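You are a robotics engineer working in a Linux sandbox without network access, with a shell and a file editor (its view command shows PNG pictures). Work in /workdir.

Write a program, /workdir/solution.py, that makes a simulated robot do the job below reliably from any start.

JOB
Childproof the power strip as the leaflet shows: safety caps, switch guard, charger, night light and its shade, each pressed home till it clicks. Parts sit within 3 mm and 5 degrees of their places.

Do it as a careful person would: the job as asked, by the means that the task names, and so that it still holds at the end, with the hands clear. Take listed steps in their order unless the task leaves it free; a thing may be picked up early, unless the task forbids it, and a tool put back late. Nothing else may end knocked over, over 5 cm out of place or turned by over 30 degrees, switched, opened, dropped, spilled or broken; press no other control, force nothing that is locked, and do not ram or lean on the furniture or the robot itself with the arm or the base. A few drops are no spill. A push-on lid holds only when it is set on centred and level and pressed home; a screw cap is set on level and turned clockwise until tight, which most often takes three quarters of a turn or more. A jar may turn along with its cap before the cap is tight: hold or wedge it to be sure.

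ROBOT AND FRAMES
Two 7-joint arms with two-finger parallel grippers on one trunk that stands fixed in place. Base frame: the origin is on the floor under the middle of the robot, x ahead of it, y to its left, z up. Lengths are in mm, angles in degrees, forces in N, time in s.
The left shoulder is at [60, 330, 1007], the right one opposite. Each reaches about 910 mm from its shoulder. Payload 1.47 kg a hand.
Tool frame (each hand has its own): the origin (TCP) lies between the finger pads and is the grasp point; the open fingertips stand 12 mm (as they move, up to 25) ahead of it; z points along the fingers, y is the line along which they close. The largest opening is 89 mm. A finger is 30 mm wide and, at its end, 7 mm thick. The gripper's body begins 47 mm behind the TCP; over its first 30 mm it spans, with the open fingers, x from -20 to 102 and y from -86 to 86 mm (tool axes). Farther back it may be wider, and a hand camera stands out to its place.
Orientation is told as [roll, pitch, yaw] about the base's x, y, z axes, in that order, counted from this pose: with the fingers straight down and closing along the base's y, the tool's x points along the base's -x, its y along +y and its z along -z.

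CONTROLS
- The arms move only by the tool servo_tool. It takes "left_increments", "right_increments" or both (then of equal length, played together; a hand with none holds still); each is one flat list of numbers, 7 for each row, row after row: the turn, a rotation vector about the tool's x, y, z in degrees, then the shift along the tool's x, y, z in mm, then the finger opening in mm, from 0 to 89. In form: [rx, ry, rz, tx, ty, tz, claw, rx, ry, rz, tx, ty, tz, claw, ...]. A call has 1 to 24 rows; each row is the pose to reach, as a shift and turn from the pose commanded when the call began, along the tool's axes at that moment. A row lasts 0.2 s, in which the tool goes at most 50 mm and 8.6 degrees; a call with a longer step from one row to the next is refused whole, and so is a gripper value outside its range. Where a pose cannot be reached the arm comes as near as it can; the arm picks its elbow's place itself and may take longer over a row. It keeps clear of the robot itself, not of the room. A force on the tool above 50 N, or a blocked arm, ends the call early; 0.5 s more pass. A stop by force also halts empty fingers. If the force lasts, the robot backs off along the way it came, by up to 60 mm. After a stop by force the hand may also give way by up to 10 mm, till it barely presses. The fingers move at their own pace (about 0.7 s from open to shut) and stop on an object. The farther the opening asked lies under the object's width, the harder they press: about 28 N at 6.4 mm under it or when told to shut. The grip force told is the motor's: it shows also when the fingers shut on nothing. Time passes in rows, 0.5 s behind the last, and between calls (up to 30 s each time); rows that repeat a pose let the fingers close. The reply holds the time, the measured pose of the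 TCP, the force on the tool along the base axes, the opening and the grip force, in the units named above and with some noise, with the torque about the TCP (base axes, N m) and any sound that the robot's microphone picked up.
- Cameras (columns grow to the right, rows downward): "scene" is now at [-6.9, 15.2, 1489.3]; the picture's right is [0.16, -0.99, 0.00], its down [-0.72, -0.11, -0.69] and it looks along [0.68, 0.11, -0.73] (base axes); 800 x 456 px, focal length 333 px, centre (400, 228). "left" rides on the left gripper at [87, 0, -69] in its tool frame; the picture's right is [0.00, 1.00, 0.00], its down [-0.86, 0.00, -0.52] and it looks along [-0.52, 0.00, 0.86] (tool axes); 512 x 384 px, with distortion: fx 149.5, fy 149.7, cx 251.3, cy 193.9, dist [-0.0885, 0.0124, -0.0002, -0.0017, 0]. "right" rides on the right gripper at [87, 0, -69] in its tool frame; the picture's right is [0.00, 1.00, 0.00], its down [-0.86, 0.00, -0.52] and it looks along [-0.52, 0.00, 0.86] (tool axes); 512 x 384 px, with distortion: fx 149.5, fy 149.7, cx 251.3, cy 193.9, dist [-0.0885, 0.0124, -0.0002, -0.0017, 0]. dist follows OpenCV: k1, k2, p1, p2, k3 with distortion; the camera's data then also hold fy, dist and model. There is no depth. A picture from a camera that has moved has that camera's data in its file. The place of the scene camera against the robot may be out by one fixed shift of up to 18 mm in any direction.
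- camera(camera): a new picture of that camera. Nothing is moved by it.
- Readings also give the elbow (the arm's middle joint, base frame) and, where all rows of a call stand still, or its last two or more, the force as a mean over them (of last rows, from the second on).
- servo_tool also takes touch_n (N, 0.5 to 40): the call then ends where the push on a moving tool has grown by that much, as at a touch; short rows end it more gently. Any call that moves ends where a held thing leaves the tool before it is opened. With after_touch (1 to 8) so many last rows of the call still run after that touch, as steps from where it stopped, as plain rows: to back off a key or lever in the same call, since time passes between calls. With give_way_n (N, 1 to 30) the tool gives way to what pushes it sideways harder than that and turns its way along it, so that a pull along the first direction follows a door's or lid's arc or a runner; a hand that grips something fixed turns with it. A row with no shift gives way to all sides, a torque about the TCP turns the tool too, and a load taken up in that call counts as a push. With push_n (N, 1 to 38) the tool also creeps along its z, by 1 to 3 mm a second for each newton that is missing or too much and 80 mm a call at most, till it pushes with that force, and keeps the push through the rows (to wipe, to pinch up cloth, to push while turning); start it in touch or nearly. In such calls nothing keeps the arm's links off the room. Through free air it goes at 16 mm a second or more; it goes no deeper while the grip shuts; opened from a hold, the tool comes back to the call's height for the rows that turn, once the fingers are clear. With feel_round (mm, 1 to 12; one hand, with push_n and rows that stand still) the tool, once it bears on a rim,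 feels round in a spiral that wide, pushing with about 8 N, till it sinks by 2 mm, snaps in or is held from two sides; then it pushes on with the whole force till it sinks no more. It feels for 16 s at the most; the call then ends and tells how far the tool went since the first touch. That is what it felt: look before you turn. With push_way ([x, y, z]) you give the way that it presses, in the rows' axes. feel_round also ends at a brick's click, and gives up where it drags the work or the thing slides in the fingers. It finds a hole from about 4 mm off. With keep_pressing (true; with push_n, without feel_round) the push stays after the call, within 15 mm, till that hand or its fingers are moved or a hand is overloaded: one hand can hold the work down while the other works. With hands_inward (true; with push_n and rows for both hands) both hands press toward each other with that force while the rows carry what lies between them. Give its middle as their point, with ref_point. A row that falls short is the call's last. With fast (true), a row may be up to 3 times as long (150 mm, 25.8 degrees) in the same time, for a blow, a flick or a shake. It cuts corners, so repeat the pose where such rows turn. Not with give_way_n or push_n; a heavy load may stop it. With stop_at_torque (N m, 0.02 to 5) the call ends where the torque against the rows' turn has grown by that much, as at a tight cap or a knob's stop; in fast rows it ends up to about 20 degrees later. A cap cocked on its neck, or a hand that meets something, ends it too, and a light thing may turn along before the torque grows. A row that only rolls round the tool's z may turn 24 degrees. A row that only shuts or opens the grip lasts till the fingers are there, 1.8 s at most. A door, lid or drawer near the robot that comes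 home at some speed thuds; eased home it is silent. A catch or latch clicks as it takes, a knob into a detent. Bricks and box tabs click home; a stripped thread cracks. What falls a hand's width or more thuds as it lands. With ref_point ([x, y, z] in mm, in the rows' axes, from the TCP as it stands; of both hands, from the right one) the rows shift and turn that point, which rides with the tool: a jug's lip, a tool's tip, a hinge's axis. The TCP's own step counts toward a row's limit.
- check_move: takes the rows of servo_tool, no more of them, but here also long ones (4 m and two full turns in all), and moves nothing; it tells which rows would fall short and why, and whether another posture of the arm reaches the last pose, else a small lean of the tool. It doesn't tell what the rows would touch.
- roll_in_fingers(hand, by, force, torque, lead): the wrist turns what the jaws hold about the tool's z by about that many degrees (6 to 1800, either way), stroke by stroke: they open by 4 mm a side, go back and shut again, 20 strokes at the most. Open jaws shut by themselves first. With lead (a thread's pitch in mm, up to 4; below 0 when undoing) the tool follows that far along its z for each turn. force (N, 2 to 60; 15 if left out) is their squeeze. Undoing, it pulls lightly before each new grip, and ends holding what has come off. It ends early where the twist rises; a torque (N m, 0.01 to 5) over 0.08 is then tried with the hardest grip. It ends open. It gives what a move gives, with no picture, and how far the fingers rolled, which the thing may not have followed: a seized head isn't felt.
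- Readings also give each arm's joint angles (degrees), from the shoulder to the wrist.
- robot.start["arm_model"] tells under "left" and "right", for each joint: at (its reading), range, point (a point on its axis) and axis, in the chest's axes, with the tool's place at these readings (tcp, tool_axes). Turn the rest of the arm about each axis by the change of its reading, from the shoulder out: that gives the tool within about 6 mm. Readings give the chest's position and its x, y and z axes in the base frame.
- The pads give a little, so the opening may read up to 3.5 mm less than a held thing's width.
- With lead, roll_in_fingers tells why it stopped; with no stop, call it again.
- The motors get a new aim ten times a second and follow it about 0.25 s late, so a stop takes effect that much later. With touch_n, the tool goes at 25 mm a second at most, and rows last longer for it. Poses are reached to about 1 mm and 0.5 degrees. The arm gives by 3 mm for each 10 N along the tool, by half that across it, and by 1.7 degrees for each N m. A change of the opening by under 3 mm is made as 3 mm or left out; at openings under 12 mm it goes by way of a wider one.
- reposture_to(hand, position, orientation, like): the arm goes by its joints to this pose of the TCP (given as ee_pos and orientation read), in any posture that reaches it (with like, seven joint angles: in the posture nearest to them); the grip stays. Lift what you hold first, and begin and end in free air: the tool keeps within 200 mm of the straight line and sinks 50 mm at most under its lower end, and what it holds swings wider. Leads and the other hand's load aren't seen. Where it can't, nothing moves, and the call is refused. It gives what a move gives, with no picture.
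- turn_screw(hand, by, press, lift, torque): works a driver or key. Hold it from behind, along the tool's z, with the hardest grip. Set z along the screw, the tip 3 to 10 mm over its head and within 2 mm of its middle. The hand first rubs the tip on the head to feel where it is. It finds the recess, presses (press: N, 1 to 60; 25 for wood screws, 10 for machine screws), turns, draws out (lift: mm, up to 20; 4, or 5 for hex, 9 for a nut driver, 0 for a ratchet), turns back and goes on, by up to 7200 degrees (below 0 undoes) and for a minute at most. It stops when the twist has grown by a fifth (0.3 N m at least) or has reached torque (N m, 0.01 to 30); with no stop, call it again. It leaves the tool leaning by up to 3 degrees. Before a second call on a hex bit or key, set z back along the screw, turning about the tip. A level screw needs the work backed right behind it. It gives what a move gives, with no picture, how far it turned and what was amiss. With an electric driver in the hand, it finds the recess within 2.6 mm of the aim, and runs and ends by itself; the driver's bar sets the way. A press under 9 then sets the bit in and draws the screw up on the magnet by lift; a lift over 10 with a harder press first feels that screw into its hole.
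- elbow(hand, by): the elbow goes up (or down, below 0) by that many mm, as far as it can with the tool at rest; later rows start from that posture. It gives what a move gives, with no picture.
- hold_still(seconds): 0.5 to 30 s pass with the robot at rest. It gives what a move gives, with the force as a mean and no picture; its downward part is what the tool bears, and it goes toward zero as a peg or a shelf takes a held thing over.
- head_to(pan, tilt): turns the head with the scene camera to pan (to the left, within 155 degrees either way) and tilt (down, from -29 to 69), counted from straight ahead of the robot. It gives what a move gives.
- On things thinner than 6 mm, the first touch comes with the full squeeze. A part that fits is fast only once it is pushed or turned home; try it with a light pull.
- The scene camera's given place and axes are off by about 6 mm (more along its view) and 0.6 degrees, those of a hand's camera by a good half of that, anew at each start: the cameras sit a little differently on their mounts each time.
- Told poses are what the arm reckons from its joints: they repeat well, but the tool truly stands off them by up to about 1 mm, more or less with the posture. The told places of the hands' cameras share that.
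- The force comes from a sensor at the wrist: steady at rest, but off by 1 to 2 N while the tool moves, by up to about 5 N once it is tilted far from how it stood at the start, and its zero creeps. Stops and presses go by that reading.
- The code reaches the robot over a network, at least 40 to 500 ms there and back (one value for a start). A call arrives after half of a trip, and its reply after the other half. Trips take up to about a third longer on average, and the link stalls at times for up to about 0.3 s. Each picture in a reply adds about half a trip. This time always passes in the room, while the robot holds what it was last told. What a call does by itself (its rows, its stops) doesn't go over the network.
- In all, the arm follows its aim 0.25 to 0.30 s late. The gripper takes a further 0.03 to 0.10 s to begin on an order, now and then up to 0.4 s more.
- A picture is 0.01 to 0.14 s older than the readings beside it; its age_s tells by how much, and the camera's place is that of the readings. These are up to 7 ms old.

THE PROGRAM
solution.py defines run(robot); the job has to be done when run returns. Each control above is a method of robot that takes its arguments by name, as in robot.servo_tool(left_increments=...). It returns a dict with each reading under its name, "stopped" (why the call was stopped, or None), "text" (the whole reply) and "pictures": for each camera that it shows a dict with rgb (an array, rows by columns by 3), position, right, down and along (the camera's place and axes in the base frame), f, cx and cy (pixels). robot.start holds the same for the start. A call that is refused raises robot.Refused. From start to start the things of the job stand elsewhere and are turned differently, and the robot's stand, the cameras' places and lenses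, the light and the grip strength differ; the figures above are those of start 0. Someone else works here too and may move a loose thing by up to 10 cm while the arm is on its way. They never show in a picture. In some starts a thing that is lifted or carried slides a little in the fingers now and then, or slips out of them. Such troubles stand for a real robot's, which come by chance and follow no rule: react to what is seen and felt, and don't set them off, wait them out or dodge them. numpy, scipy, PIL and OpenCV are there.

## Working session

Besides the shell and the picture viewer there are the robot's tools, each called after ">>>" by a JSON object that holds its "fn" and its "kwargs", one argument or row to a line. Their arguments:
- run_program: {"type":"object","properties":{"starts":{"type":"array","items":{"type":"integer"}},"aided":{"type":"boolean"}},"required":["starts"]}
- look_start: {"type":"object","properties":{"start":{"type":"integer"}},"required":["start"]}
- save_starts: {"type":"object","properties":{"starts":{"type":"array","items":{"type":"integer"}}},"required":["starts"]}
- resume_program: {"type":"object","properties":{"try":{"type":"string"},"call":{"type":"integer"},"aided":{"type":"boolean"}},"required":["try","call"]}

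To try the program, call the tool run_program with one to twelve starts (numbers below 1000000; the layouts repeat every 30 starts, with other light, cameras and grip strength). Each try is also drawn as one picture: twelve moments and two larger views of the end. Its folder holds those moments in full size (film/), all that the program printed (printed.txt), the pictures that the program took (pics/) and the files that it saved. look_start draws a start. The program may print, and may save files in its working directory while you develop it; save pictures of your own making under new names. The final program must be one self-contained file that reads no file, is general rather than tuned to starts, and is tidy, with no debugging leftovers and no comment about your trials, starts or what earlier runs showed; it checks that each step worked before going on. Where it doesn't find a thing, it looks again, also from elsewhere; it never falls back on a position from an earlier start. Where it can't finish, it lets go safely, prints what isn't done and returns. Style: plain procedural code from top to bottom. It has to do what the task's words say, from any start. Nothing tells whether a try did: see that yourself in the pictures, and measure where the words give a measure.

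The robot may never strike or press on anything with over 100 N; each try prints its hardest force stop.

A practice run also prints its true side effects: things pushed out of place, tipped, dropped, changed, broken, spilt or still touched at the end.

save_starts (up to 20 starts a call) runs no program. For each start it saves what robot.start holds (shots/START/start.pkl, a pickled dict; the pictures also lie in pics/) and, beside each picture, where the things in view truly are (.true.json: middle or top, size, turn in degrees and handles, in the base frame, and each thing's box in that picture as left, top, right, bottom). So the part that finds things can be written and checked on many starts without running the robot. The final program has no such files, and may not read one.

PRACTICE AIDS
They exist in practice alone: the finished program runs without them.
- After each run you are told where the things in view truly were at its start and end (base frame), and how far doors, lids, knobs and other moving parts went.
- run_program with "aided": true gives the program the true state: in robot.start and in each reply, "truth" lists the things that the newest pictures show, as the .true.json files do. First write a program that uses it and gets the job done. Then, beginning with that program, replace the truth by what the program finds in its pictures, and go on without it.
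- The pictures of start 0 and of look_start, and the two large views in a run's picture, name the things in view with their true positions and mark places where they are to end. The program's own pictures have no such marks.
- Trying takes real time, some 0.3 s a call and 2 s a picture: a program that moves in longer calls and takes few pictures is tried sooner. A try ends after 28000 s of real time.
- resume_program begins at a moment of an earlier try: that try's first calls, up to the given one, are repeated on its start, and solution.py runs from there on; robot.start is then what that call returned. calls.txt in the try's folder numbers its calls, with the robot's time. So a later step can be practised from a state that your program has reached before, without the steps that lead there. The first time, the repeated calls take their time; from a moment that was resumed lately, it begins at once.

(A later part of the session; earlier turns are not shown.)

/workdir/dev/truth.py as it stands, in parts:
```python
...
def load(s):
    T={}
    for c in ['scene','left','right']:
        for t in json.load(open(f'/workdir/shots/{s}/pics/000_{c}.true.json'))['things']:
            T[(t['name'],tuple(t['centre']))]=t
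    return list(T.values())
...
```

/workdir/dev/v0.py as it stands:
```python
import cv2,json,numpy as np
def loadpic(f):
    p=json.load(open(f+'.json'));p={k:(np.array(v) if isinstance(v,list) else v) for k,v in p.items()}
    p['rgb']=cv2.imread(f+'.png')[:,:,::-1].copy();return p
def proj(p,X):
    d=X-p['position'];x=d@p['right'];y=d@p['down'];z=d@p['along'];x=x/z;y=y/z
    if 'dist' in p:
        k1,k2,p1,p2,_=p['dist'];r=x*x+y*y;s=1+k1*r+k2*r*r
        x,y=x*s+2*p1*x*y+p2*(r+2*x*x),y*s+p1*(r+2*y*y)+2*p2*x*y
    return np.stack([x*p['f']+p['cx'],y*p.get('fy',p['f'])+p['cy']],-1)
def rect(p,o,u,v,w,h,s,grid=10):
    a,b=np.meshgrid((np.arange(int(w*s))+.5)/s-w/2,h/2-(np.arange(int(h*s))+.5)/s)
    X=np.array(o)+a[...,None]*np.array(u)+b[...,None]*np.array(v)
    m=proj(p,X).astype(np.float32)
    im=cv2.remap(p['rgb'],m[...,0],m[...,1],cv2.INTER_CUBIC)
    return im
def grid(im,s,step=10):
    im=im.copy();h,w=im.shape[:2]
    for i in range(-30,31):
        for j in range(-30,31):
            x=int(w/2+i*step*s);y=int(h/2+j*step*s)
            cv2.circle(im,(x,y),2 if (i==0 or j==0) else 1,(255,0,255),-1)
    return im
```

View /workdir/pics/a.png

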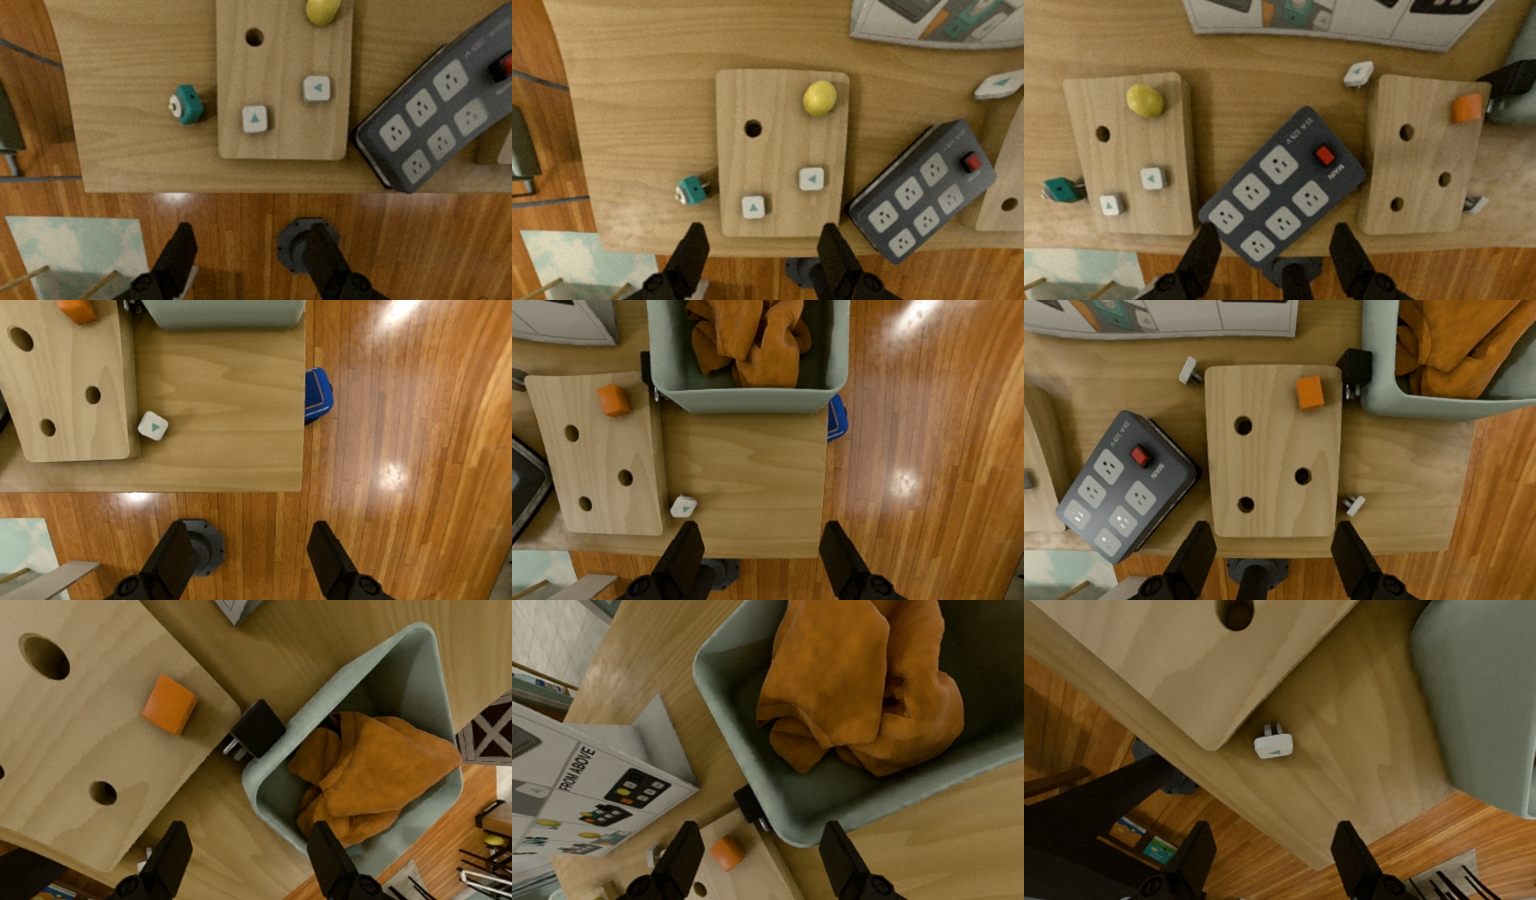

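```bash
cd /workdir; cat > dev/col.py <<'E'
import sys,glob,pickle;sys.path.insert(0,'/workdir/dev')
from v0 import *
import collections
np.set_printoptions(precision=2,suppress=True,linewidth=160)
S=collections.defaultdict(list)
for f in sorted(glob.glob('runs/008_*/data.pkl')):
    D=pickle.load(open(f,'rb'));row=[]
    B=[t for t in D['T'] if 'board' in t['name']]
    for l in D['L']:
        p=l['pic'];im=cv2.GaussianBlur(p['rgb'].astype(np.float32),(0,0),.8)+4
        def samp(X):
            X=np.array(X,float).reshape(-1,3);d=(X-p['position']);ok=d@p['along']>.55*np.linalg.norm(d,axis=1)
            u=proj(p,X[ok]);ok=(u[:,0]>3)&(u[:,0]<im.shape[1]-3)&(u[:,1]>3)&(u[:,1]<(220 if l['cam']!='scene' else 450));u=u[ok].round().astype(int)
            return im[u[:,1],u[:,0]]
        g=np.mgrid[560:860:6,-330:560:6].reshape(2,-1).T
        w=samp(np.c_[g,np.full(len(g),750)])
        if len(w)<50: continue
        k=(w[:,0]>w[:,1]*1.08)&(w[:,1]>w[:,2]*1.15)&(w[:,0]>60)
        ref=np.median(w[k],0)
        if l['tag'] in('scene','survey') and len(row)<20: row.append(ref.round().astype(int).tolist())
        def add(n,v):
            if len(v): v=np.log(v/ref);S[n].append(np.c_[v[:,0]-v[:,1],v[:,2]-v[:,1],v[:,1]])
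        for t in l['truth']:
            c=np.array(t['centre'])
            if 'board' in t['name']:
                add('board',samp(c+[[x,y,13] for x in(-110,-20,20,100) for y in(-80,0,80)]))
                add('table',samp(c+[[x,y,-13] for x in(-100,-60,-20,20,60,100) for y in(np.sign(c[1])*115,np.sign(c[1])*140)]))
            elif 'bin' in t['name']: add('bin',samp(c+[[-102,y,20] for y in(-60,0,60)]))
            elif 'strip'==t['name'][-5:]:
                a=np.radians(t['yaw']);R=np.array([[np.cos(a),np.sin(a),0],[-np.sin(a),np.cos(a),0],[0,0,1]])
                add('strip',samp(c+np.array([[x,0,19] for x in(-50,0,50,100)])@R));add('plate',samp(c+np.array([[x+13,y+10,19] for x in(-30,26,82) for y in(-34,34)])@R))
                add('rocker',samp(c+np.array([[-92,0,27]])@R))
            elif max(t.get('size',[99]))<70 and l['cam']!='scene':
                if 'cap' in t['name']:
                    if t['tilt']==0: add('cap',samp(c+[[x,y,15] for x in(-10,10) for y in(-10,10)]))
                else: add(t['name'],samp(c+[[x,y,0] for x in(-6,6) for y in(-6,6)]))
    print(f[9:17],row[0],row[1],row[2],row[-2],row[-1])
for n,v in S.items():
    v=np.vstack(v);print(n.ljust(20),len(v),*[np.percentile(v[:,i],[2,15,50,85,98]) for i in range(3)])
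im=np.full((700,900,3),255,np.uint8)
col=dict(board=(0,200,0),table=(0,100,0),bin=(0,200,200),strip=(80,80,80),plate=(200,200,255),rocker=(255,0,0),cap=(0,0,255));col.update({'switch guard':(255,128,0),'wall charger':(0,0,0),'plug-in night light':(255,0,255),'night light shade':(200,200,0)})
for n,v in S.items():
    for a,b,l in np.vstack(v): cv2.circle(im,(int(550+a*280),int(250-b*200)),1,col[n],-1)
cv2.imwrite('pics/a.png',im[:,:,::-1])
E
python3 dev/col.py
```

```text
start0/d [155, 125, 79] [137, 112, 72] [161, 132, 85] [148, 122, 80] [146, 119, 73]
start1/d [159, 121, 66] [191, 153, 97] [171, 136, 83] [119, 95, 51] [120, 97, 55]
start13/ [139, 105, 59] [172, 110, 57] [148, 90, 43] [124, 94, 47] [141, 107, 54]
start16/ [158, 126, 79] [175, 143, 93] [167, 134, 82] [152, 119, 70] [142, 111, 66]
start19/ [161, 134, 87] [163, 127, 79] [170, 133, 80] [133, 107, 62] [124, 100, 61]
start21/ [163, 134, 85] [149, 121, 74] [148, 121, 73] [125, 105, 65] [116, 98, 60]
start24/ [152, 125, 82] [193, 161, 104] [183, 153, 97] [129, 100, 54] [146, 112, 64]
start28/ [163, 132, 83] [164, 135, 84] [161, 131, 79] [150, 125, 69] [148, 125, 74]
start3/d [150, 117, 73] [148, 115, 69] [143, 110, 64] [121, 92, 50] [123, 95, 54]
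start7/d [152, 117, 68] [153, 122, 71] [145, 114, 63] [143, 106, 51] [140, 104, 54]
strip                466 [-0.31 -0.27 -0.22 -0.19 -0.14] [0.29 0.35 0.46 0.61 0.76] [-1.06 -0.86 -0.68 -0.33  0.1 ]
plate                702 [-0.27 -0.25 -0.21 -0.18 -0.15] [0.26 0.33 0.43 0.58 0.71] [-0.82  0.07  0.26  0.42  0.68]
rocker               98 [-0.24 -0.    0.92  1.14  1.24] [-0.66 -0.37 -0.03  0.33  0.57] [-2.47 -1.77 -1.14 -0.79 -0.39]
cap                  514 [-0.24 -0.2  -0.16 -0.14 -0.09] [0.19 0.28 0.33 0.44 0.6 ] [-0.15  0.21  0.36  0.52  0.64]
plug-in night light  215 [-1.64 -1.28 -1.08 -0.34 -0.14] [0.06 0.21 0.32 0.4  0.46] [-0.89 -0.6  -0.21  0.02  0.4 ]
board                2098 [-0.11 -0.07 -0.03 -0.    0.09] [-0.45 -0.01  0.08  0.2   0.36] [-0.49 -0.06  0.1   0.25  0.41]
table                1844 [-0.31 -0.07  0.02  0.08  0.15] [-1.19 -0.63 -0.1   0.2   0.43] [-1.33 -0.59 -0.16  0.21  0.43]
night light shade    320 [-0.13 -0.1  -0.08 -0.05 -0.03] [-0.72 -0.53 -0.39 -0.23 -0.05] [0.01 0.15 0.28 0.4  0.51]
switch guard         356 [0.29 0.33 0.36 0.41 0.43] [-1.96 -1.73 -1.42 -0.85 -0.25] [-0.62 -0.29 -0.13 -0.04  0.15]
wall charger         406 [-0.36 -0.12  0.02  0.13  0.22] [-0.83 -0.56 -0.08  0.3   0.64] [-2.2  -1.95 -1.71 -1.23 -0.06]
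bin                  100 [-0.34 -0.29 -0.26 -0.22 -0.2 ] [0.14 0.22 0.37 0.49 0.55] [-0.22 -0.12  0.04  0.2   0.45]
```

View /workdir/pics/a.png

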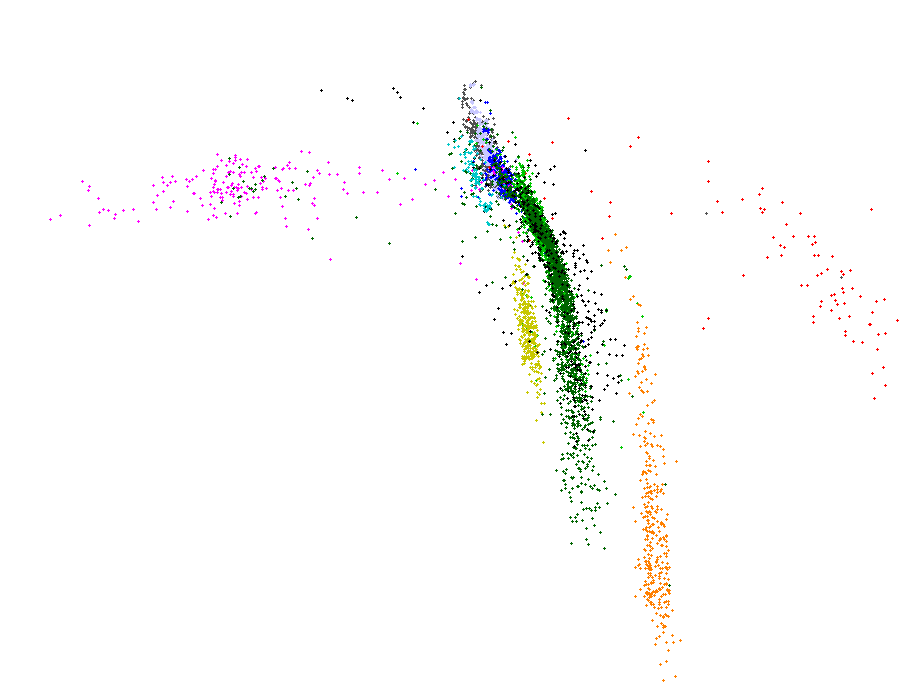

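```bash
cd /workdir; cat > dev/col2.py <<'E'
import sys,glob,pickle;sys.path.insert(0,'/workdir/dev')
from v0 import *
np.set_printoptions(precision=2,suppress=True,linewidth=200)
for f in sorted(glob.glob('runs/008_*/data.pkl')):
    D=pickle.load(open(f,'rb'));t=[t for t in D['T'] if t['name']=='power strip'][0];c=np.array(t['centre'])
    a=np.radians(t['yaw']);R=np.array([[np.cos(a),np.sin(a),0],[-np.sin(a),np.cos(a),0],[0,0,1]])
    X=c+np.array([[x+dx,y+dy,19] for x in(-30,26,82) for y in(-34,34) for dx,dy in((13,10),(-13,10),(13,-10),(-13,-10))])@R
    o=[]
    for l in D['L']:
        if l['tag'] in('cal','scene'):
            p=l['pic'];u=proj(p,X).round().astype(int).clip(0,383 if l['cam']!='scene' else 799);v=p['rgb'][u[:,1],u[:,0]].astype(float)
            v=v[v[:,1]>np.median(v[:,1])*.9];o.append('%s %3d %.2f %.2f'%(l['cam'][0],np.median(v[:,1]),np.median(v[:,0]/v[:,1]),np.median(v[:,2]/v[:,1])))
    print(' | '.join(o))
D=pickle.load(open('runs/008_start0/data.pkl','rb'))
L=[l for l in D['L'] if l['tag']=='survey']
A=[grid(rect(L[2]['pic'],[730,370,766],[0,-1,0],[1,0,0],240,300,2),2),grid(rect(L[6]['pic'],[730,-130,766],[0,-1,0],[1,0,0],240,300,2),2),grid(rect(L[5]['pic'],[905,-386,815],[0,-1,0],[1,0,0],280,300,2),2)]
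cv2.imwrite('pics/a.png',np.hstack(A)[:,:,::-1])
E
python3 dev/col2.py
```

```text
s  59 1.01 0.91 | l 137 1.01 0.91 | l 128 1.01 0.91 | l 142 1.01 0.91 | l 123 1.01 0.91 | r 160 0.99 0.93
s 157 1.06 0.88 | l 137 1.06 0.88 | l 158 1.06 0.87 | l 147 1.05 0.88 | l 151 1.05 0.87 | r 136 0.99 0.91
s 139 1.08 0.87 | l 121 1.32 0.76 | l 128 1.33 0.77 | l 113 1.33 0.76 | l 130 1.32 0.77 | r 142 1.03 0.88 | r 131 1.03 0.88 | r 136 1.03 0.88 | r 139 1.03 0.88
s 159 1.02 0.91 | l 145 1.03 0.90 | l 159 1.03 0.91 | l 154 1.03 0.90 | l 156 1.03 0.91 | r 159 1.03 0.91
s 154 0.99 0.93 | l 153 1.05 0.92 | l 147 1.05 0.92 | l 145 1.05 0.92 | l 145 1.05 0.92 | r 149 1.00 0.93 | r 142 1.00 0.93 | r 129 1.00 0.93 | r 142 1.00 0.93
s 147 1.00 0.93 | l 124 0.99 0.92 | r 123 0.96 0.93 | r 129 0.96 0.94 | r 124 0.96 0.94 | r 129 0.96 0.94
s 157 1.01 0.94 | l 145 0.98 0.94 | l 163 0.98 0.95 | l 171 0.98 0.95 | r 147 1.03 0.90 | r 159 1.03 0.90
s 153 1.03 0.90 | l 152 1.01 0.91 | l 154 1.01 0.91 | l 132 1.01 0.91 | l 140 1.01 0.91 | r 177 0.94 0.96 | r 178 0.94 0.96
s 131 1.07 0.89 | l 120 1.06 0.91 | l 124 1.06 0.90 | l 129 1.05 0.91 | l 112 1.05 0.90 | r 110 1.05 0.88 | r 126 1.05 0.89 | r 126 1.04 0.89 | r 116 1.04 0.89
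s 141 1.08 0.88 | l 136 1.04 0.88 | l 128 1.04 0.88 | l 135 1.04 0.88 | l 135 1.04 0.88 | r 134 1.07 0.84 | r 147 1.07 0.84 | r 154 1.07 0.84 | r 136 1.07 0.84
```

View /workdir/pics/a.png

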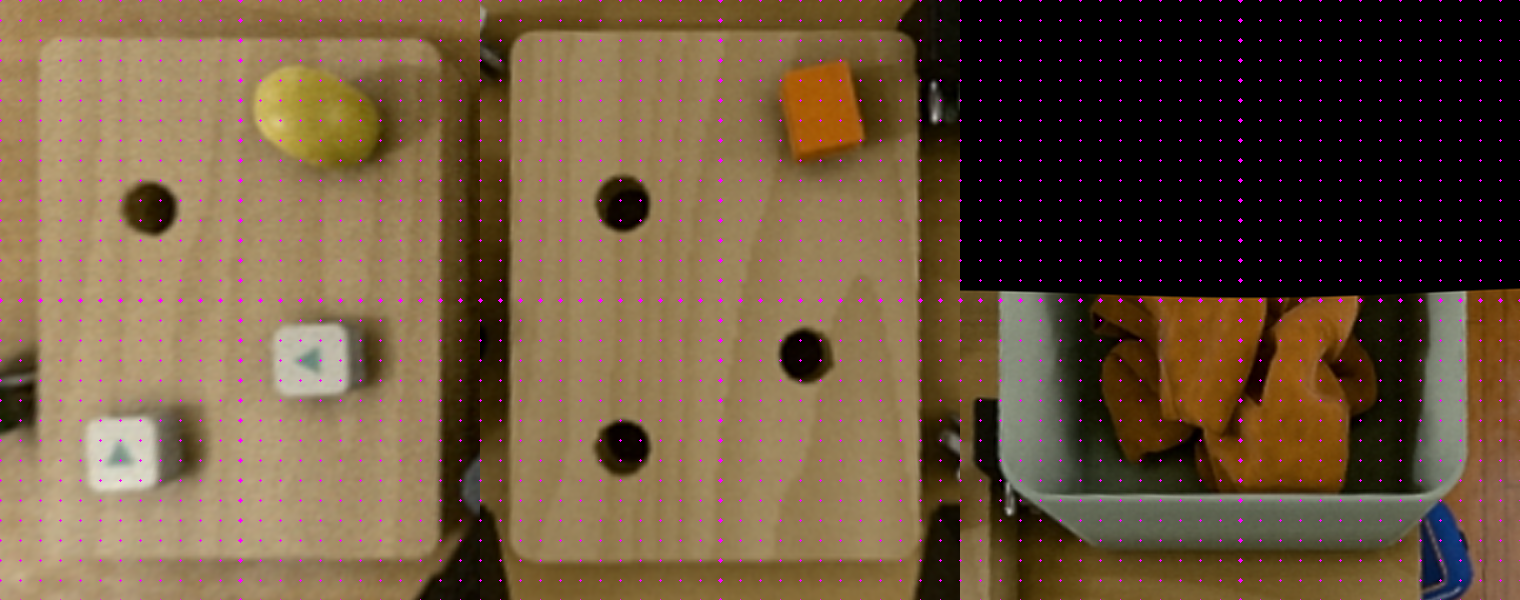

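```bash
mkdir -p /workdir/dev/src; cd /workdir; cat > dev/src/00_head.py <<'E'
"""Childproof the power strip: caps, switch guard, charger, night light, shade.

The hand cameras survey the table and are calibrated on the strip's outlets.
Each part is located by fitting its shape to pictures, stood upright in a
board's hole if it lies awkwardly, and then pressed home till it clicks.
Lengths are in mm and angles in degrees; poses are 4 x 4 matrices.
"""
import itertools

import cv2
import numpy as np
from scipy.optimize import least_squares
from scipy.spatial.transform import Rotation

HANDS = ("left", "right")
W = {}  # what is known of the robot and the table during a run


# ---------------------------------------------------------------- geometry

def turn(x=0.0, y=0.0, z=0.0):
    T = np.eye(4)
    T[:3, :3] = cv2.Rodrigues(np.radians(np.array([x, y, z], float)))[0]
    return T


def shift(x=0.0, y=0.0, z=0.0):
    T = np.eye(4)
    T[:3, 3] = x, y, z
    return T


def nudge(v):
    return shift(*v[:3]) @ turn(*v[3:6])


def carry(T, points):
    return np.asarray(points, float) @ T[:3, :3].T + T[:3, 3]


def rotvec(T):
    return Rotation.from_matrix(T[:3, :3]).as_rotvec(degrees=True)


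def tilt(T):
    return np.degrees(np.arccos(np.clip(T[2, 2], -1, 1)))


def ramp(value, zero, one):
    return np.clip((value - zero) / (one - zero), 0, 1)


inv, norm = np.linalg.inv, np.linalg.norm
DOWN = turn(y=180)  # the tool's pose at orientation [0, 0, 0]

E
cat > dev/src/10_shapes.py <<'E'

# ------------------------------------------------------------------ shapes
# A shape is a list of convex patches: (material, points, normal). Only flat
# marks have a normal. A part's origin is the middle of its body's underside;
# z points away from the pins and y away from the earth pin.

def outline(w, d, r, z, x=0.0, y=0.0):
    a = np.radians(np.arange(4)[:, None] * 90 + np.linspace(0, 90, 5)).ravel()
    corners = np.repeat([[1, 1], [-1, 1], [-1, -1], [1, -1]], 5, 0) * [w / 2 - r, d / 2 - r]
    return np.c_[corners + r * np.c_[np.cos(a), np.sin(a)] + [x, y], np.full(20, float(z))]


def solid(material, w, d, r, z0, z1, edge=0.0, x=0.0, y=0.0):
    rings = [(z0, 0), (z1, 0)]
    if edge:
        rings = [(z0, edge), (z0 + 0.3 * edge, 0.3 * edge), (z0 + edge, 0),
                 (z1 - edge, 0), (z1 - 0.3 * edge, 0.3 * edge), (z1, edge)]
    points = [outline(w - 2 * i, d - 2 * i, max(r - i, 0), z, x, y) for z, i in rings]
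    return material, np.unique(np.vstack(points).round(3), axis=0), None


def mark(material, points, normal=(0, 0, 1)):
    return material, np.array(points, float), np.array(normal, float)


def pins(material):
    return [solid(material, 1.5, 6.3, 0, -16, 0, x=x, y=4) for x in (-6.35, 6.35)] + [
        solid(material, 4.8, 4.8, 2.4, -19.5, 0, y=-8)]


TIPPED = [(90, 0), (-90, 0), (0, 90), (0, -90)]
DOME = [(21, 0), (21, 12), (19.9, 18.5), (17, 24.4), (12.3, 29), (6.5, 32), (0.5, 33)]

# size: the body that is gripped. rests: turns about x and y in which the part
# can lie on a flat top. symmetry: the turn about z that leaves it unchanged.
PARTS = {
    "cap": dict(
        colour="white", size=(34, 36, 11), pins=19.5, symmetry=360,
        shape=[solid("white", 34, 36, 7, 0, 11, 1.5),
               mark("arrow", [(-6.5, -4, 11), (6.5, -4, 11), (0, 8, 11)])] + pins("white"),
        rests=[(-15, 0), (-56, 0), (67, 0), (0, 57.5), (0, -57.5), (180, 0)]),
    "guard": dict(
        colour="orange", size=(30, 38, 18), pins=0, symmetry=180,
        shape=[solid("orange", 30, 38, 2, 0, 18, 0.8), mark("hollow", outline(23, 31, 0, 0), (0, 0, -1))],
        rests=[(0, 0), (180, 0)] + TIPPED),
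    "charger": dict(
        colour="black", size=(38, 40, 42), pins=19.5, symmetry=360,
        shape=[solid("black", 38, 40, 4, 0, 42, 2.5), mark("print", outline(16, 7, 0, 42, y=-13)),
               mark("port", outline(13, 3, 0, 42, y=9)), mark("port", outline(13, 3, 0, 42, y=-2))] + pins("metal"),
        rests=TIPPED + [(180, 0)]),
    "light": dict(
        colour="teal", size=(42, 44, 24), pins=19.5, symmetry=360,
        shape=[solid("teal", 42, 44, 4, 0, 24, 3),
               mark("dot", carry(shift(0, -22, 11) @ turn(x=90), outline(6, 6, 3, 0)), (0, -1, 0)),
               solid("white", 30, 30, 15, 24, 32), solid("metal", 9, 9, 4.5, 32, 39)] + pins("metal"),
        rests=TIPPED + [(-46, 0), (58, 0), (0, 48), (0, -48), (135, 0), (-135, 0), (0, 135), (0, -135), (-15, 0)]),
    "shade": dict(
        colour="yellow", size=(42, 42, 18), pins=0, symmetry=1,
        shape=[("yellow", np.vstack([outline(2 * r, 2 * r, r, z) for r, z in DOME]), None),
               mark("hollow", outline(31, 31, 15.5, 0), (0, 0, -1))],
        rests=[(0, 0), (90, 0), (135, 0), (180, 0)]),
}

# The strip's, boards' and bin's origins are the middle of their tops; the
# leaflet's is the middle of its lower edge.
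STRIP_HEIGHT, BOARD_HEIGHT, BIN_HEIGHT = 46, 26, 75
OUTLETS = [(x, y) for y in (-34, 34) for x in (-30, 26, 82)]
SWITCH = (-92, 0)
HOLES = [(-75, 45), (-30, -45), (45, 45)]
STRIP = [solid("grey", 236, 140, 14, -STRIP_HEIGHT, 0)] + [
    mark("plate", outline(42, 42, 7, 0, x, y)) for x, y in OUTLETS] + [
    solid("grey", 22, 30, 0, 0, 9, x=SWITCH[0])]
BOARD = [solid("wood", 260, 200, 12, -BOARD_HEIGHT, 0), mark("board", outline(260, 200, 12, 0))] + [
    mark("hole", outline(26.5, 26.5, 13.25, 0, x, y)) for x, y in HOLES]
CAMERA = np.array([87.0, 0, -69])


def tip_reach(opening):
    """How far the fingertips stand ahead of the TCP."""
    return np.interp(opening, [0, 20, 30, 40, 50, 60, 70, 80, 89], [24.6, 25.3, 24.9, 24, 22.9, 21, 18.7, 15.5, 12.4])


def gripper_boxes(opening):
    """The gripper as boxes in the tool frame: (x range, y range, z range)."""
    tip, y = tip_reach(opening), opening / 2
    knuckle = np.interp(opening, [0, 55, 89], [54, 76, 87])
    boxes = [((-22, 22), (-53, 53), (-80, -47)), ((-37, 37), (-53, 53), (-190, -80)),
             ((70, 103), (-14, 14), (-100, -58))]
    for side in (-1, 1):
        for half, inner, outer, back, front in ((15, y, y + 7, 20, 0), (15, y, y + 11, 40, 20),
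                                                (15, y, y + 22, 54, 40), (12, y + 4, knuckle, 95, 54)):
            boxes.append(((-half, half), sorted((side * inner, side * outer)), (tip - back, tip - front)))
    return boxes


def middle(kind, T):
    return carry(T, (0, 0, PARTS[kind]["shape"][0][1][:, 2].max() / 2))


def lowest(kind, T):
    return min(carry(T, points)[:, 2].min() for _, points, _ in PARTS[kind]["shape"])

E
cat > dev/src/20_vision.py <<'E'

# ---------------------------------------------------------------- pictures

def make_view(name, picture, tool=None, opening=0.0):
    told = np.eye(4)
    told[:3] = np.array([picture[k] for k in ("right", "down", "along", "position")]).T
    told[:3, :3] = Rotation.from_matrix(told[:3, :3]).as_matrix()
    view = dict(name=name, told=told, tool=tool, rgb=picture["rgb"].astype(np.float32),
                focal=np.array([picture["f"], picture.get("fy", picture["f"])]),
                centre=np.array([picture["cx"], picture["cy"]]), dist=picture.get("dist", np.zeros(5)))
    view["clear"] = np.ones(view["rgb"].shape[:2], np.uint8)
    if tool is not None:
        for box in gripper_boxes(opening):
            corners = carry(tool, list(itertools.product(*[np.linspace(a, b, 4) for a, b in box])))
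            if box[0][0] < 0 and box[2][0] > -100:
                cv2.fillConvexPoly(view["clear"], cv2.convexHull(project(view, corners).astype(np.int32)), 0)
        view["clear"][300:] = 0
        view["clear"] = cv2.erode(view["clear"], np.ones((5, 5)))
    return view


def eye(view):
    return view["told"] @ W["mount"][view["name"]]


def project(view, points, camera=None):
    camera = eye(view) if camera is None else camera
    local = (points - camera[:3, 3]) @ camera[:3, :3]
    depth = np.maximum(local[..., 2], 0.2 * np.abs(local[..., :2]).max(-1) + 1e-3)
    x, y = local[..., 0] / depth, local[..., 1] / depth
    k1, k2, p1, p2, _ = view["dist"]
    r2 = x * x + y * y
    gain = 1 + k1 * r2 + k2 * r2 * r2
    bent = np.stack([x * gain + 2 * p1 * x * y + p2 * (r2 + 2 * x * x),
                     y * gain + 2 * p2 * x * y + p1 * (r2 + 2 * y * y)], -1)
    return bent * view["focal"] + view["centre"]


def sample(image, pixels, mode=cv2.INTER_LINEAR):
    grid = np.ascontiguousarray(pixels if pixels.ndim == 3 else pixels[None], np.float32)
    values = cv2.remap(image, grid, None, mode)
    return values if pixels.ndim == 3 else values[0]


def table_points(step, z):
    """A grid over the work area; rows run along y and columns along x."""
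    x, y = np.meshgrid(np.arange(AREA[0][0], AREA[0][1], step), np.arange(AREA[1][0], AREA[1][1], step))
    return np.stack([x, y, np.full(x.shape, float(z))], -1)


AREA = ((360, 1100), (-760, 760))


def wood_colour(view):
    pixels = project(view, table_points(10, W["table"])[16:-16, 10:54])
    rgb = sample(view["rgb"], pixels)[sample(view["clear"], pixels, cv2.INTER_NEAREST) > 0]
    r, g, b = rgb.T
    rgb = rgb[(r > 1.05 * g) & (g > 1.15 * b) & (g > 50)]
    return np.median(rgb, 0) if len(rgb) > 20 else np.array([140.0, 115, 70])


def colours(view):
    """For each material, how likely each pixel is to show it (0 to 1)."""
    if "maps" not in view:
        smooth = cv2.GaussianBlur(view["rgb"], (0, 0), 0.7) / W["white"][view["name"]].astype(np.float32)
        r, g, b = np.log(smooth + 5).transpose(2, 0, 1)
        red, blue, light = r - g, b - g, g - np.float32(np.log(wood_colour(view)[1]))
        around = cv2.medianBlur((np.clip(g[::2, ::2], 0, 6) * 40).astype(np.uint8), 15) / np.float32(40)
        dip = cv2.resize(around, g.shape[::-1]) - g
        neutral = ramp(blue, -0.33, -0.17) * ramp(red, 0.2, 0.12) * ramp(red, -0.3, -0.15)
        black = ramp(light, -0.95, -1.35)
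        maps = dict(
            white=neutral * ramp(light, -0.95, -0.55), black=black * ramp(blue, -1.0, -0.6),
            teal=ramp(red, -0.1, -0.4), arrow=ramp(red, -0.02, -0.16), port=ramp(b - r, 0, 0.2),
            orange=ramp(red, 0.36, 0.48) * ramp(red, 1.0, 0.85) * ramp(blue, 0, -0.2) * (1 - black),
            yellow=ramp(red + 0.2 * blue, 0.07, 0.0) * ramp(blue, -0.3, -0.45) * ramp(red, -0.15, -0.05) * (1 - black),
            plate=ramp(g - cv2.GaussianBlur(g, (0, 0), 10), -0.1, 0.1), print=ramp(light, -1.3, -0.7),
            dot=ramp(dip, 0.3, 0.8) * ramp(red, -0.7, -0.35), hole=ramp(light, -0.4, -0.9), hollow=ramp(dip, 0.1, 0.4),
            neutral=neutral * (1 - black))
        maps["wood"] = 1 - np.maximum.reduce([neutral, black, maps["teal"], maps["orange"], maps["yellow"]])
        maps["metal"] = 1 - maps["wood"]
        maps["slope"] = ramp(np.hypot(cv2.Sobel(g, -1, 1, 0), cv2.Sobel(g, -1, 0, 1)) / 8, 0.01, 0.06)
        view["maps"] = {k: m.astype(np.float32) for k, m in maps.items()}
    return view["maps"]


def plan_view(views, material, z, step):
    """The views' evidence for a material on the level z (-1 to 1), seen from above."""
    points = table_points(step, z)
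    total, weight = 0, 1e-4
    for view in views:
        pixels = project(view, points)
        seen = sample(view["clear"], pixels, cv2.INTER_NEAREST) * (200 / norm(points - eye(view)[:3, 3], axis=2)) ** 3
        total = total + seen * (2 * sample(colours(view)[material], pixels) - 1)
        weight = weight + seen
    return (total / weight).astype(np.float32)


# ----------------------------------------------------------- shape fitting

def paint(view, things, corner, size):
    """Which patch shows at each pixel of a window. Things are (shape, pose), far ones first."""
    camera = eye(view)
    ids, drawn = np.zeros(size[::-1], np.uint8), [None]
    for number, (shape, T) in enumerate(things):
        spot = (camera[:3, 3] - T[:3, 3]) @ T[:3, :3]
        order, gap = [], 0
        for index, (_, points, normal) in enumerate(shape):
            if normal is None:
                gap = max(points[:, 2].min() - spot[2], spot[2] - points[:, 2].max())
            if normal is None or normal @ (spot - points[0]) > 0.15 * norm(spot - points[0]):
                order.append((-gap, index))
        for _, index in sorted(order):
            material, points, normal = shape[index]
            pixels = project(view, carry(T, points), camera)
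            hull = cv2.convexHull(pixels.astype(np.float32), returnPoints=False)[:, 0]
            inset = pixels[hull] - 0.5 * np.sign(pixels[hull] - pixels[hull].mean(0)) - corner
            cv2.fillConvexPoly(ids, (inset * 16).round().astype(np.int32), len(drawn), shift=4)
            drawn.append((number, material, points[hull], pixels[hull], normal is not None))
    return ids, drawn


def window(view, shape, T, margin):
    pixels = project(view, carry(T, np.vstack([points for _, points, _ in shape])))
    limit = np.array(view["clear"].shape[::-1])
    low = np.clip(pixels.min(0) - margin, 0, limit - 2).astype(int)
    high = np.clip(pixels.max(0) + margin, low + 2, limit).astype(int)
    return low, high - low


def find_edges(view, shape, T, reach, in_front=(), held=False):
    """Points on the shape's visible outlines, their normals and the pixels where the picture has them."""
    corner, size = window(view, shape, T, 6)
    ids, drawn = paint(view, [(shape, T), *in_front], corner, size)
    maps, steps = colours(view), np.arange(-reach - 2.5, reach + 2.6, 0.5)
    materials = np.array([""] + [d[1] if d[0] == 0 else "other" for d in drawn[1:]])
    found, expected = [(np.zeros((0, 3)), np.zeros((0, 2)), np.zeros((0, 2)))], 0
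    for number, material, corners, hull, _ in drawn[1:]:
        if number or material not in ("white", "black", "teal", "orange", "yellow", "arrow", "plate", "hole", "board"):
            continue
        sides = np.roll(hull, -1, 0) - hull
        length = np.r_[0, np.cumsum(norm(sides, axis=1))]
        if not 12 < length[-1] < 3000:
            continue
        along = np.arange(0.5, length[-1], max(2, length[-1] / 70))
        k = np.searchsorted(length, along) - 1
        ways = (np.roll(corners, -1, 0) - corners)[k]
        points = corners[k] + ways * ((along - length[k]) / (length[k + 1] - length[k]))[:, None]
        pixels = project(view, carry(T, points))
        way = project(view, carry(T, points + 0.01 * ways)) - pixels
        normals = np.c_[way[:, 1], -way[:, 0]] / (norm(way, axis=1)[:, None] + 1e-9)
        inner, outer = (materials[sample(ids, pixels + s * normals - corner, cv2.INTER_NEAREST)] for s in (-1.5, 2))
        usable = (inner == material) & (outer != material) & (outer != "other")
        clear = sample(view["clear"], pixels + 2 * normals, cv2.INTER_NEAREST) > 0
        usable &= clear | (held and material != "black")
        if not usable.any():
            continue
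        points, pixels, normals = points[usable], pixels[usable], normals[usable]
        lines = pixels[:, None] + steps[:, None] * normals[:, None]
        profile = cv2.blur(sample(view["rgb"], lines, cv2.INTER_CUBIC), (2, 1))
        slope = norm(profile[:, 7:-4] - profile[:, 4:-7], axis=2)
        fits = np.exp(-0.5 * (steps[5:-6] / reach) ** 2) * np.ones_like(slope)
        if material != "board":
            inside = sample(maps[material], lines)
            fits *= np.maximum(inside[:, 1:-10] - inside[:, 10:-1], 0) + 0.02
        peaks = (slope[:, 1:-1] >= slope[:, :-2]) & (slope[:, 1:-1] >= slope[:, 2:])
        merit = peaks * np.sqrt(slope[:, 1:-1]) * fits[:, 1:-1]
        row, k = np.arange(len(points)), merit.argmax(1) + 1
        a, b, c = slope[row, k - 1], slope[row, k], slope[row, k + 1]
        offset = steps[5 + k] + 0.25 * (a - c) / np.minimum(a - 2 * b + c, -1e-6)
        good = (merit.max(1) > 0.5) & (b > 9)
        found.append((points[good], normals[good], (pixels + offset[:, None] * normals)[good]))
        expected += len(points)
    return [np.vstack(column) for column in zip(*found)] + [expected]


def edge_errors(view, edges, T, camera=None):
    points, normals, pixels, _ = edges
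    return ((project(view, carry(T, points), camera) - pixels) * normals).sum(1)


def settle(errors, start, give, scale):
    """Robust least squares; each value may leave zero by about its give."""
    values, free = np.array(start, float), np.flatnonzero(give)
    for _ in range(3):
        now = errors(values)
        slopes = np.array([(errors(values + 0.01 * np.eye(len(values))[i]) - now) / 0.01 for i in free]).T
        weights = 1 / (1 + (now / scale) ** 2)
        spring = 1 / np.asarray(give, float)[free] ** 2
        values[free] -= np.linalg.solve(slopes.T * weights @ slopes + np.diag(spring),
                                        slopes.T * weights @ now + spring * values[free])
    return values


def fit(views, shape, T, give, axes=None, reaches=(6, 3, 2), in_front=(), held=False):
    """Move a pose onto the pictures' edges. Returns it and the share of its outline that was found.

    give limits the shifts and turns along the given axes (the base's if none are given).
    """
    pivot = np.eye(4) if axes is None else axes.copy()
    pivot[:3, 3] = carry(T, shape[0][1].mean(0))
    local, values = inv(pivot) @ T, np.zeros(6)
    for reach in reaches:
        edges = [find_edges(view, shape, pivot @ nudge(values) @ local, reach, in_front, held) for view in views]

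        def errors(v):
            return np.concatenate([edge_errors(view, e, pivot @ nudge(v) @ local) for view, e in zip(views, edges)])
        values = settle(errors, values, give, reach / 4)
    return pivot @ nudge(values) @ local, (np.abs(errors(values)) < 1).sum() / max(sum(e[3] for e in edges), 20)


MARK_WEIGHT = dict(arrow=3, dot=6, print=2, port=1, hollow=0.5, metal=0.5)


def likeness(views, kind, T):
    """How well the colours bear out a part's pose: (a sum over its pixels, that sum's share of the most)."""
    shape, total, area = PARTS[kind]["shape"], 0.0, 1e-6
    for view in views:
        (x, y), (w, h) = window(view, shape, T, 1)
        ids, drawn = paint(view, [(shape, T)], (x, y), (w, h))
        ids *= view["clear"][y:y + h, x:x + w]
        for index, (_, material, _, _, flat) in enumerate(drawn[1:], 1):
            covered = ids == index
            votes = 2 * colours(view)[material][y:y + h, x:x + w][covered] - 1
            total += MARK_WEIGHT.get(material, 1) * votes.sum()
            if flat:
                total += (2 * colours(view)["metal"][y:y + h, x:x + w][covered] - 1).sum()
            area += len(votes)
    return total, total / area

E
cat > dev/build.sh <<'E'
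#!/bin/bash
cd /workdir; cat dev/src/*.py > dev/sol.py
E
chmod +x dev/build.sh; dev/build.sh
cat > dev/tv.py <<'E'
import sys,glob,pickle,time;sys.path.insert(0,'/workdir/dev')
from sol import *
import sol
np.set_printoptions(precision=2,suppress=True,linewidth=200)
def toolpose(st,h): 
    T=np.eye(4);T[:3,:3]=Rotation.from_euler('xyz',st[h+'_orientation'],degrees=True).as_matrix();T=T@DOWN;T[:3,3]=st[h+'_ee_pos'];return T
def load(s):
    D=pickle.load(open(f'/workdir/runs/008_start{s}/data.pkl','rb'))
    W.clear();W.update(table=740.,mount={k:np.eye(4) for k in('scene','left','right')},white={})
    V=[]
    for l in D['L']:
        h=l['cam'];v=make_view(h,l['pic']) if h=='scene' else make_view(h,l['pic'],toolpose(l['state'],h),l['state'][h+'_grip_width'])
        v['tag']=l['tag'];V.append(v)
    for h in W['mount']:
        c=np.median([wood_colour(v) for v in V if v['name']==h and v['tag'] in('scene','survey')],0)/[1.21,1,.66];W['white'][h]=c/c[1]
    return V,D['T']
def labels(v):
    m=colours(v);im=np.zeros(v['rgb'].shape)
    for k,c in dict(white=(255,255,255),black=(90,0,140),teal=(0,200,200),orange=(255,120,0),yellow=(255,255,0),wood=(60,45,25)).items(): im+=m[k][...,None]*c
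    return (im.clip(0,255)*(.5+.5*v['clear'][...,None])).astype(np.uint8)
STARTS=[0,1,3,7,13,16,19,21,24,28]
if __name__=='__main__':
    R=[]
    for s in(1,13,24,28):
        V,T=load(s);print(W['white']);S=[v for v in V if v['tag']=='survey']
        R.append(np.hstack([S[3]['rgb'][:260].astype(np.uint8),labels(S[3])[:260],labels(S[6])[:260]]))
    cv2.imwrite('pics/a.png',np.vstack(R)[:,:,::-1])
E
python3 dev/tv.py
```

```text
{'scene': array([1.12, 1.  , 0.8 ]), 'left': array([1.06, 1.  , 0.92]), 'right': array([1.06, 1.  , 0.82])}
{'scene': array([1.15, 1.  , 0.81]), 'left': array([1.28, 1.  , 0.8 ]), 'right': array([1.13, 1.  , 0.72])}
{'scene': array([1.03, 1.  , 0.92]), 'left': array([0.98, 1.  , 1.06]), 'right': array([1.07, 1.  , 0.88])}
{'scene': array([1.06, 1.  , 0.87]), 'left': array([1.01, 1.  , 0.98]), 'right': array([0.98, 1.  , 0.87])}
```

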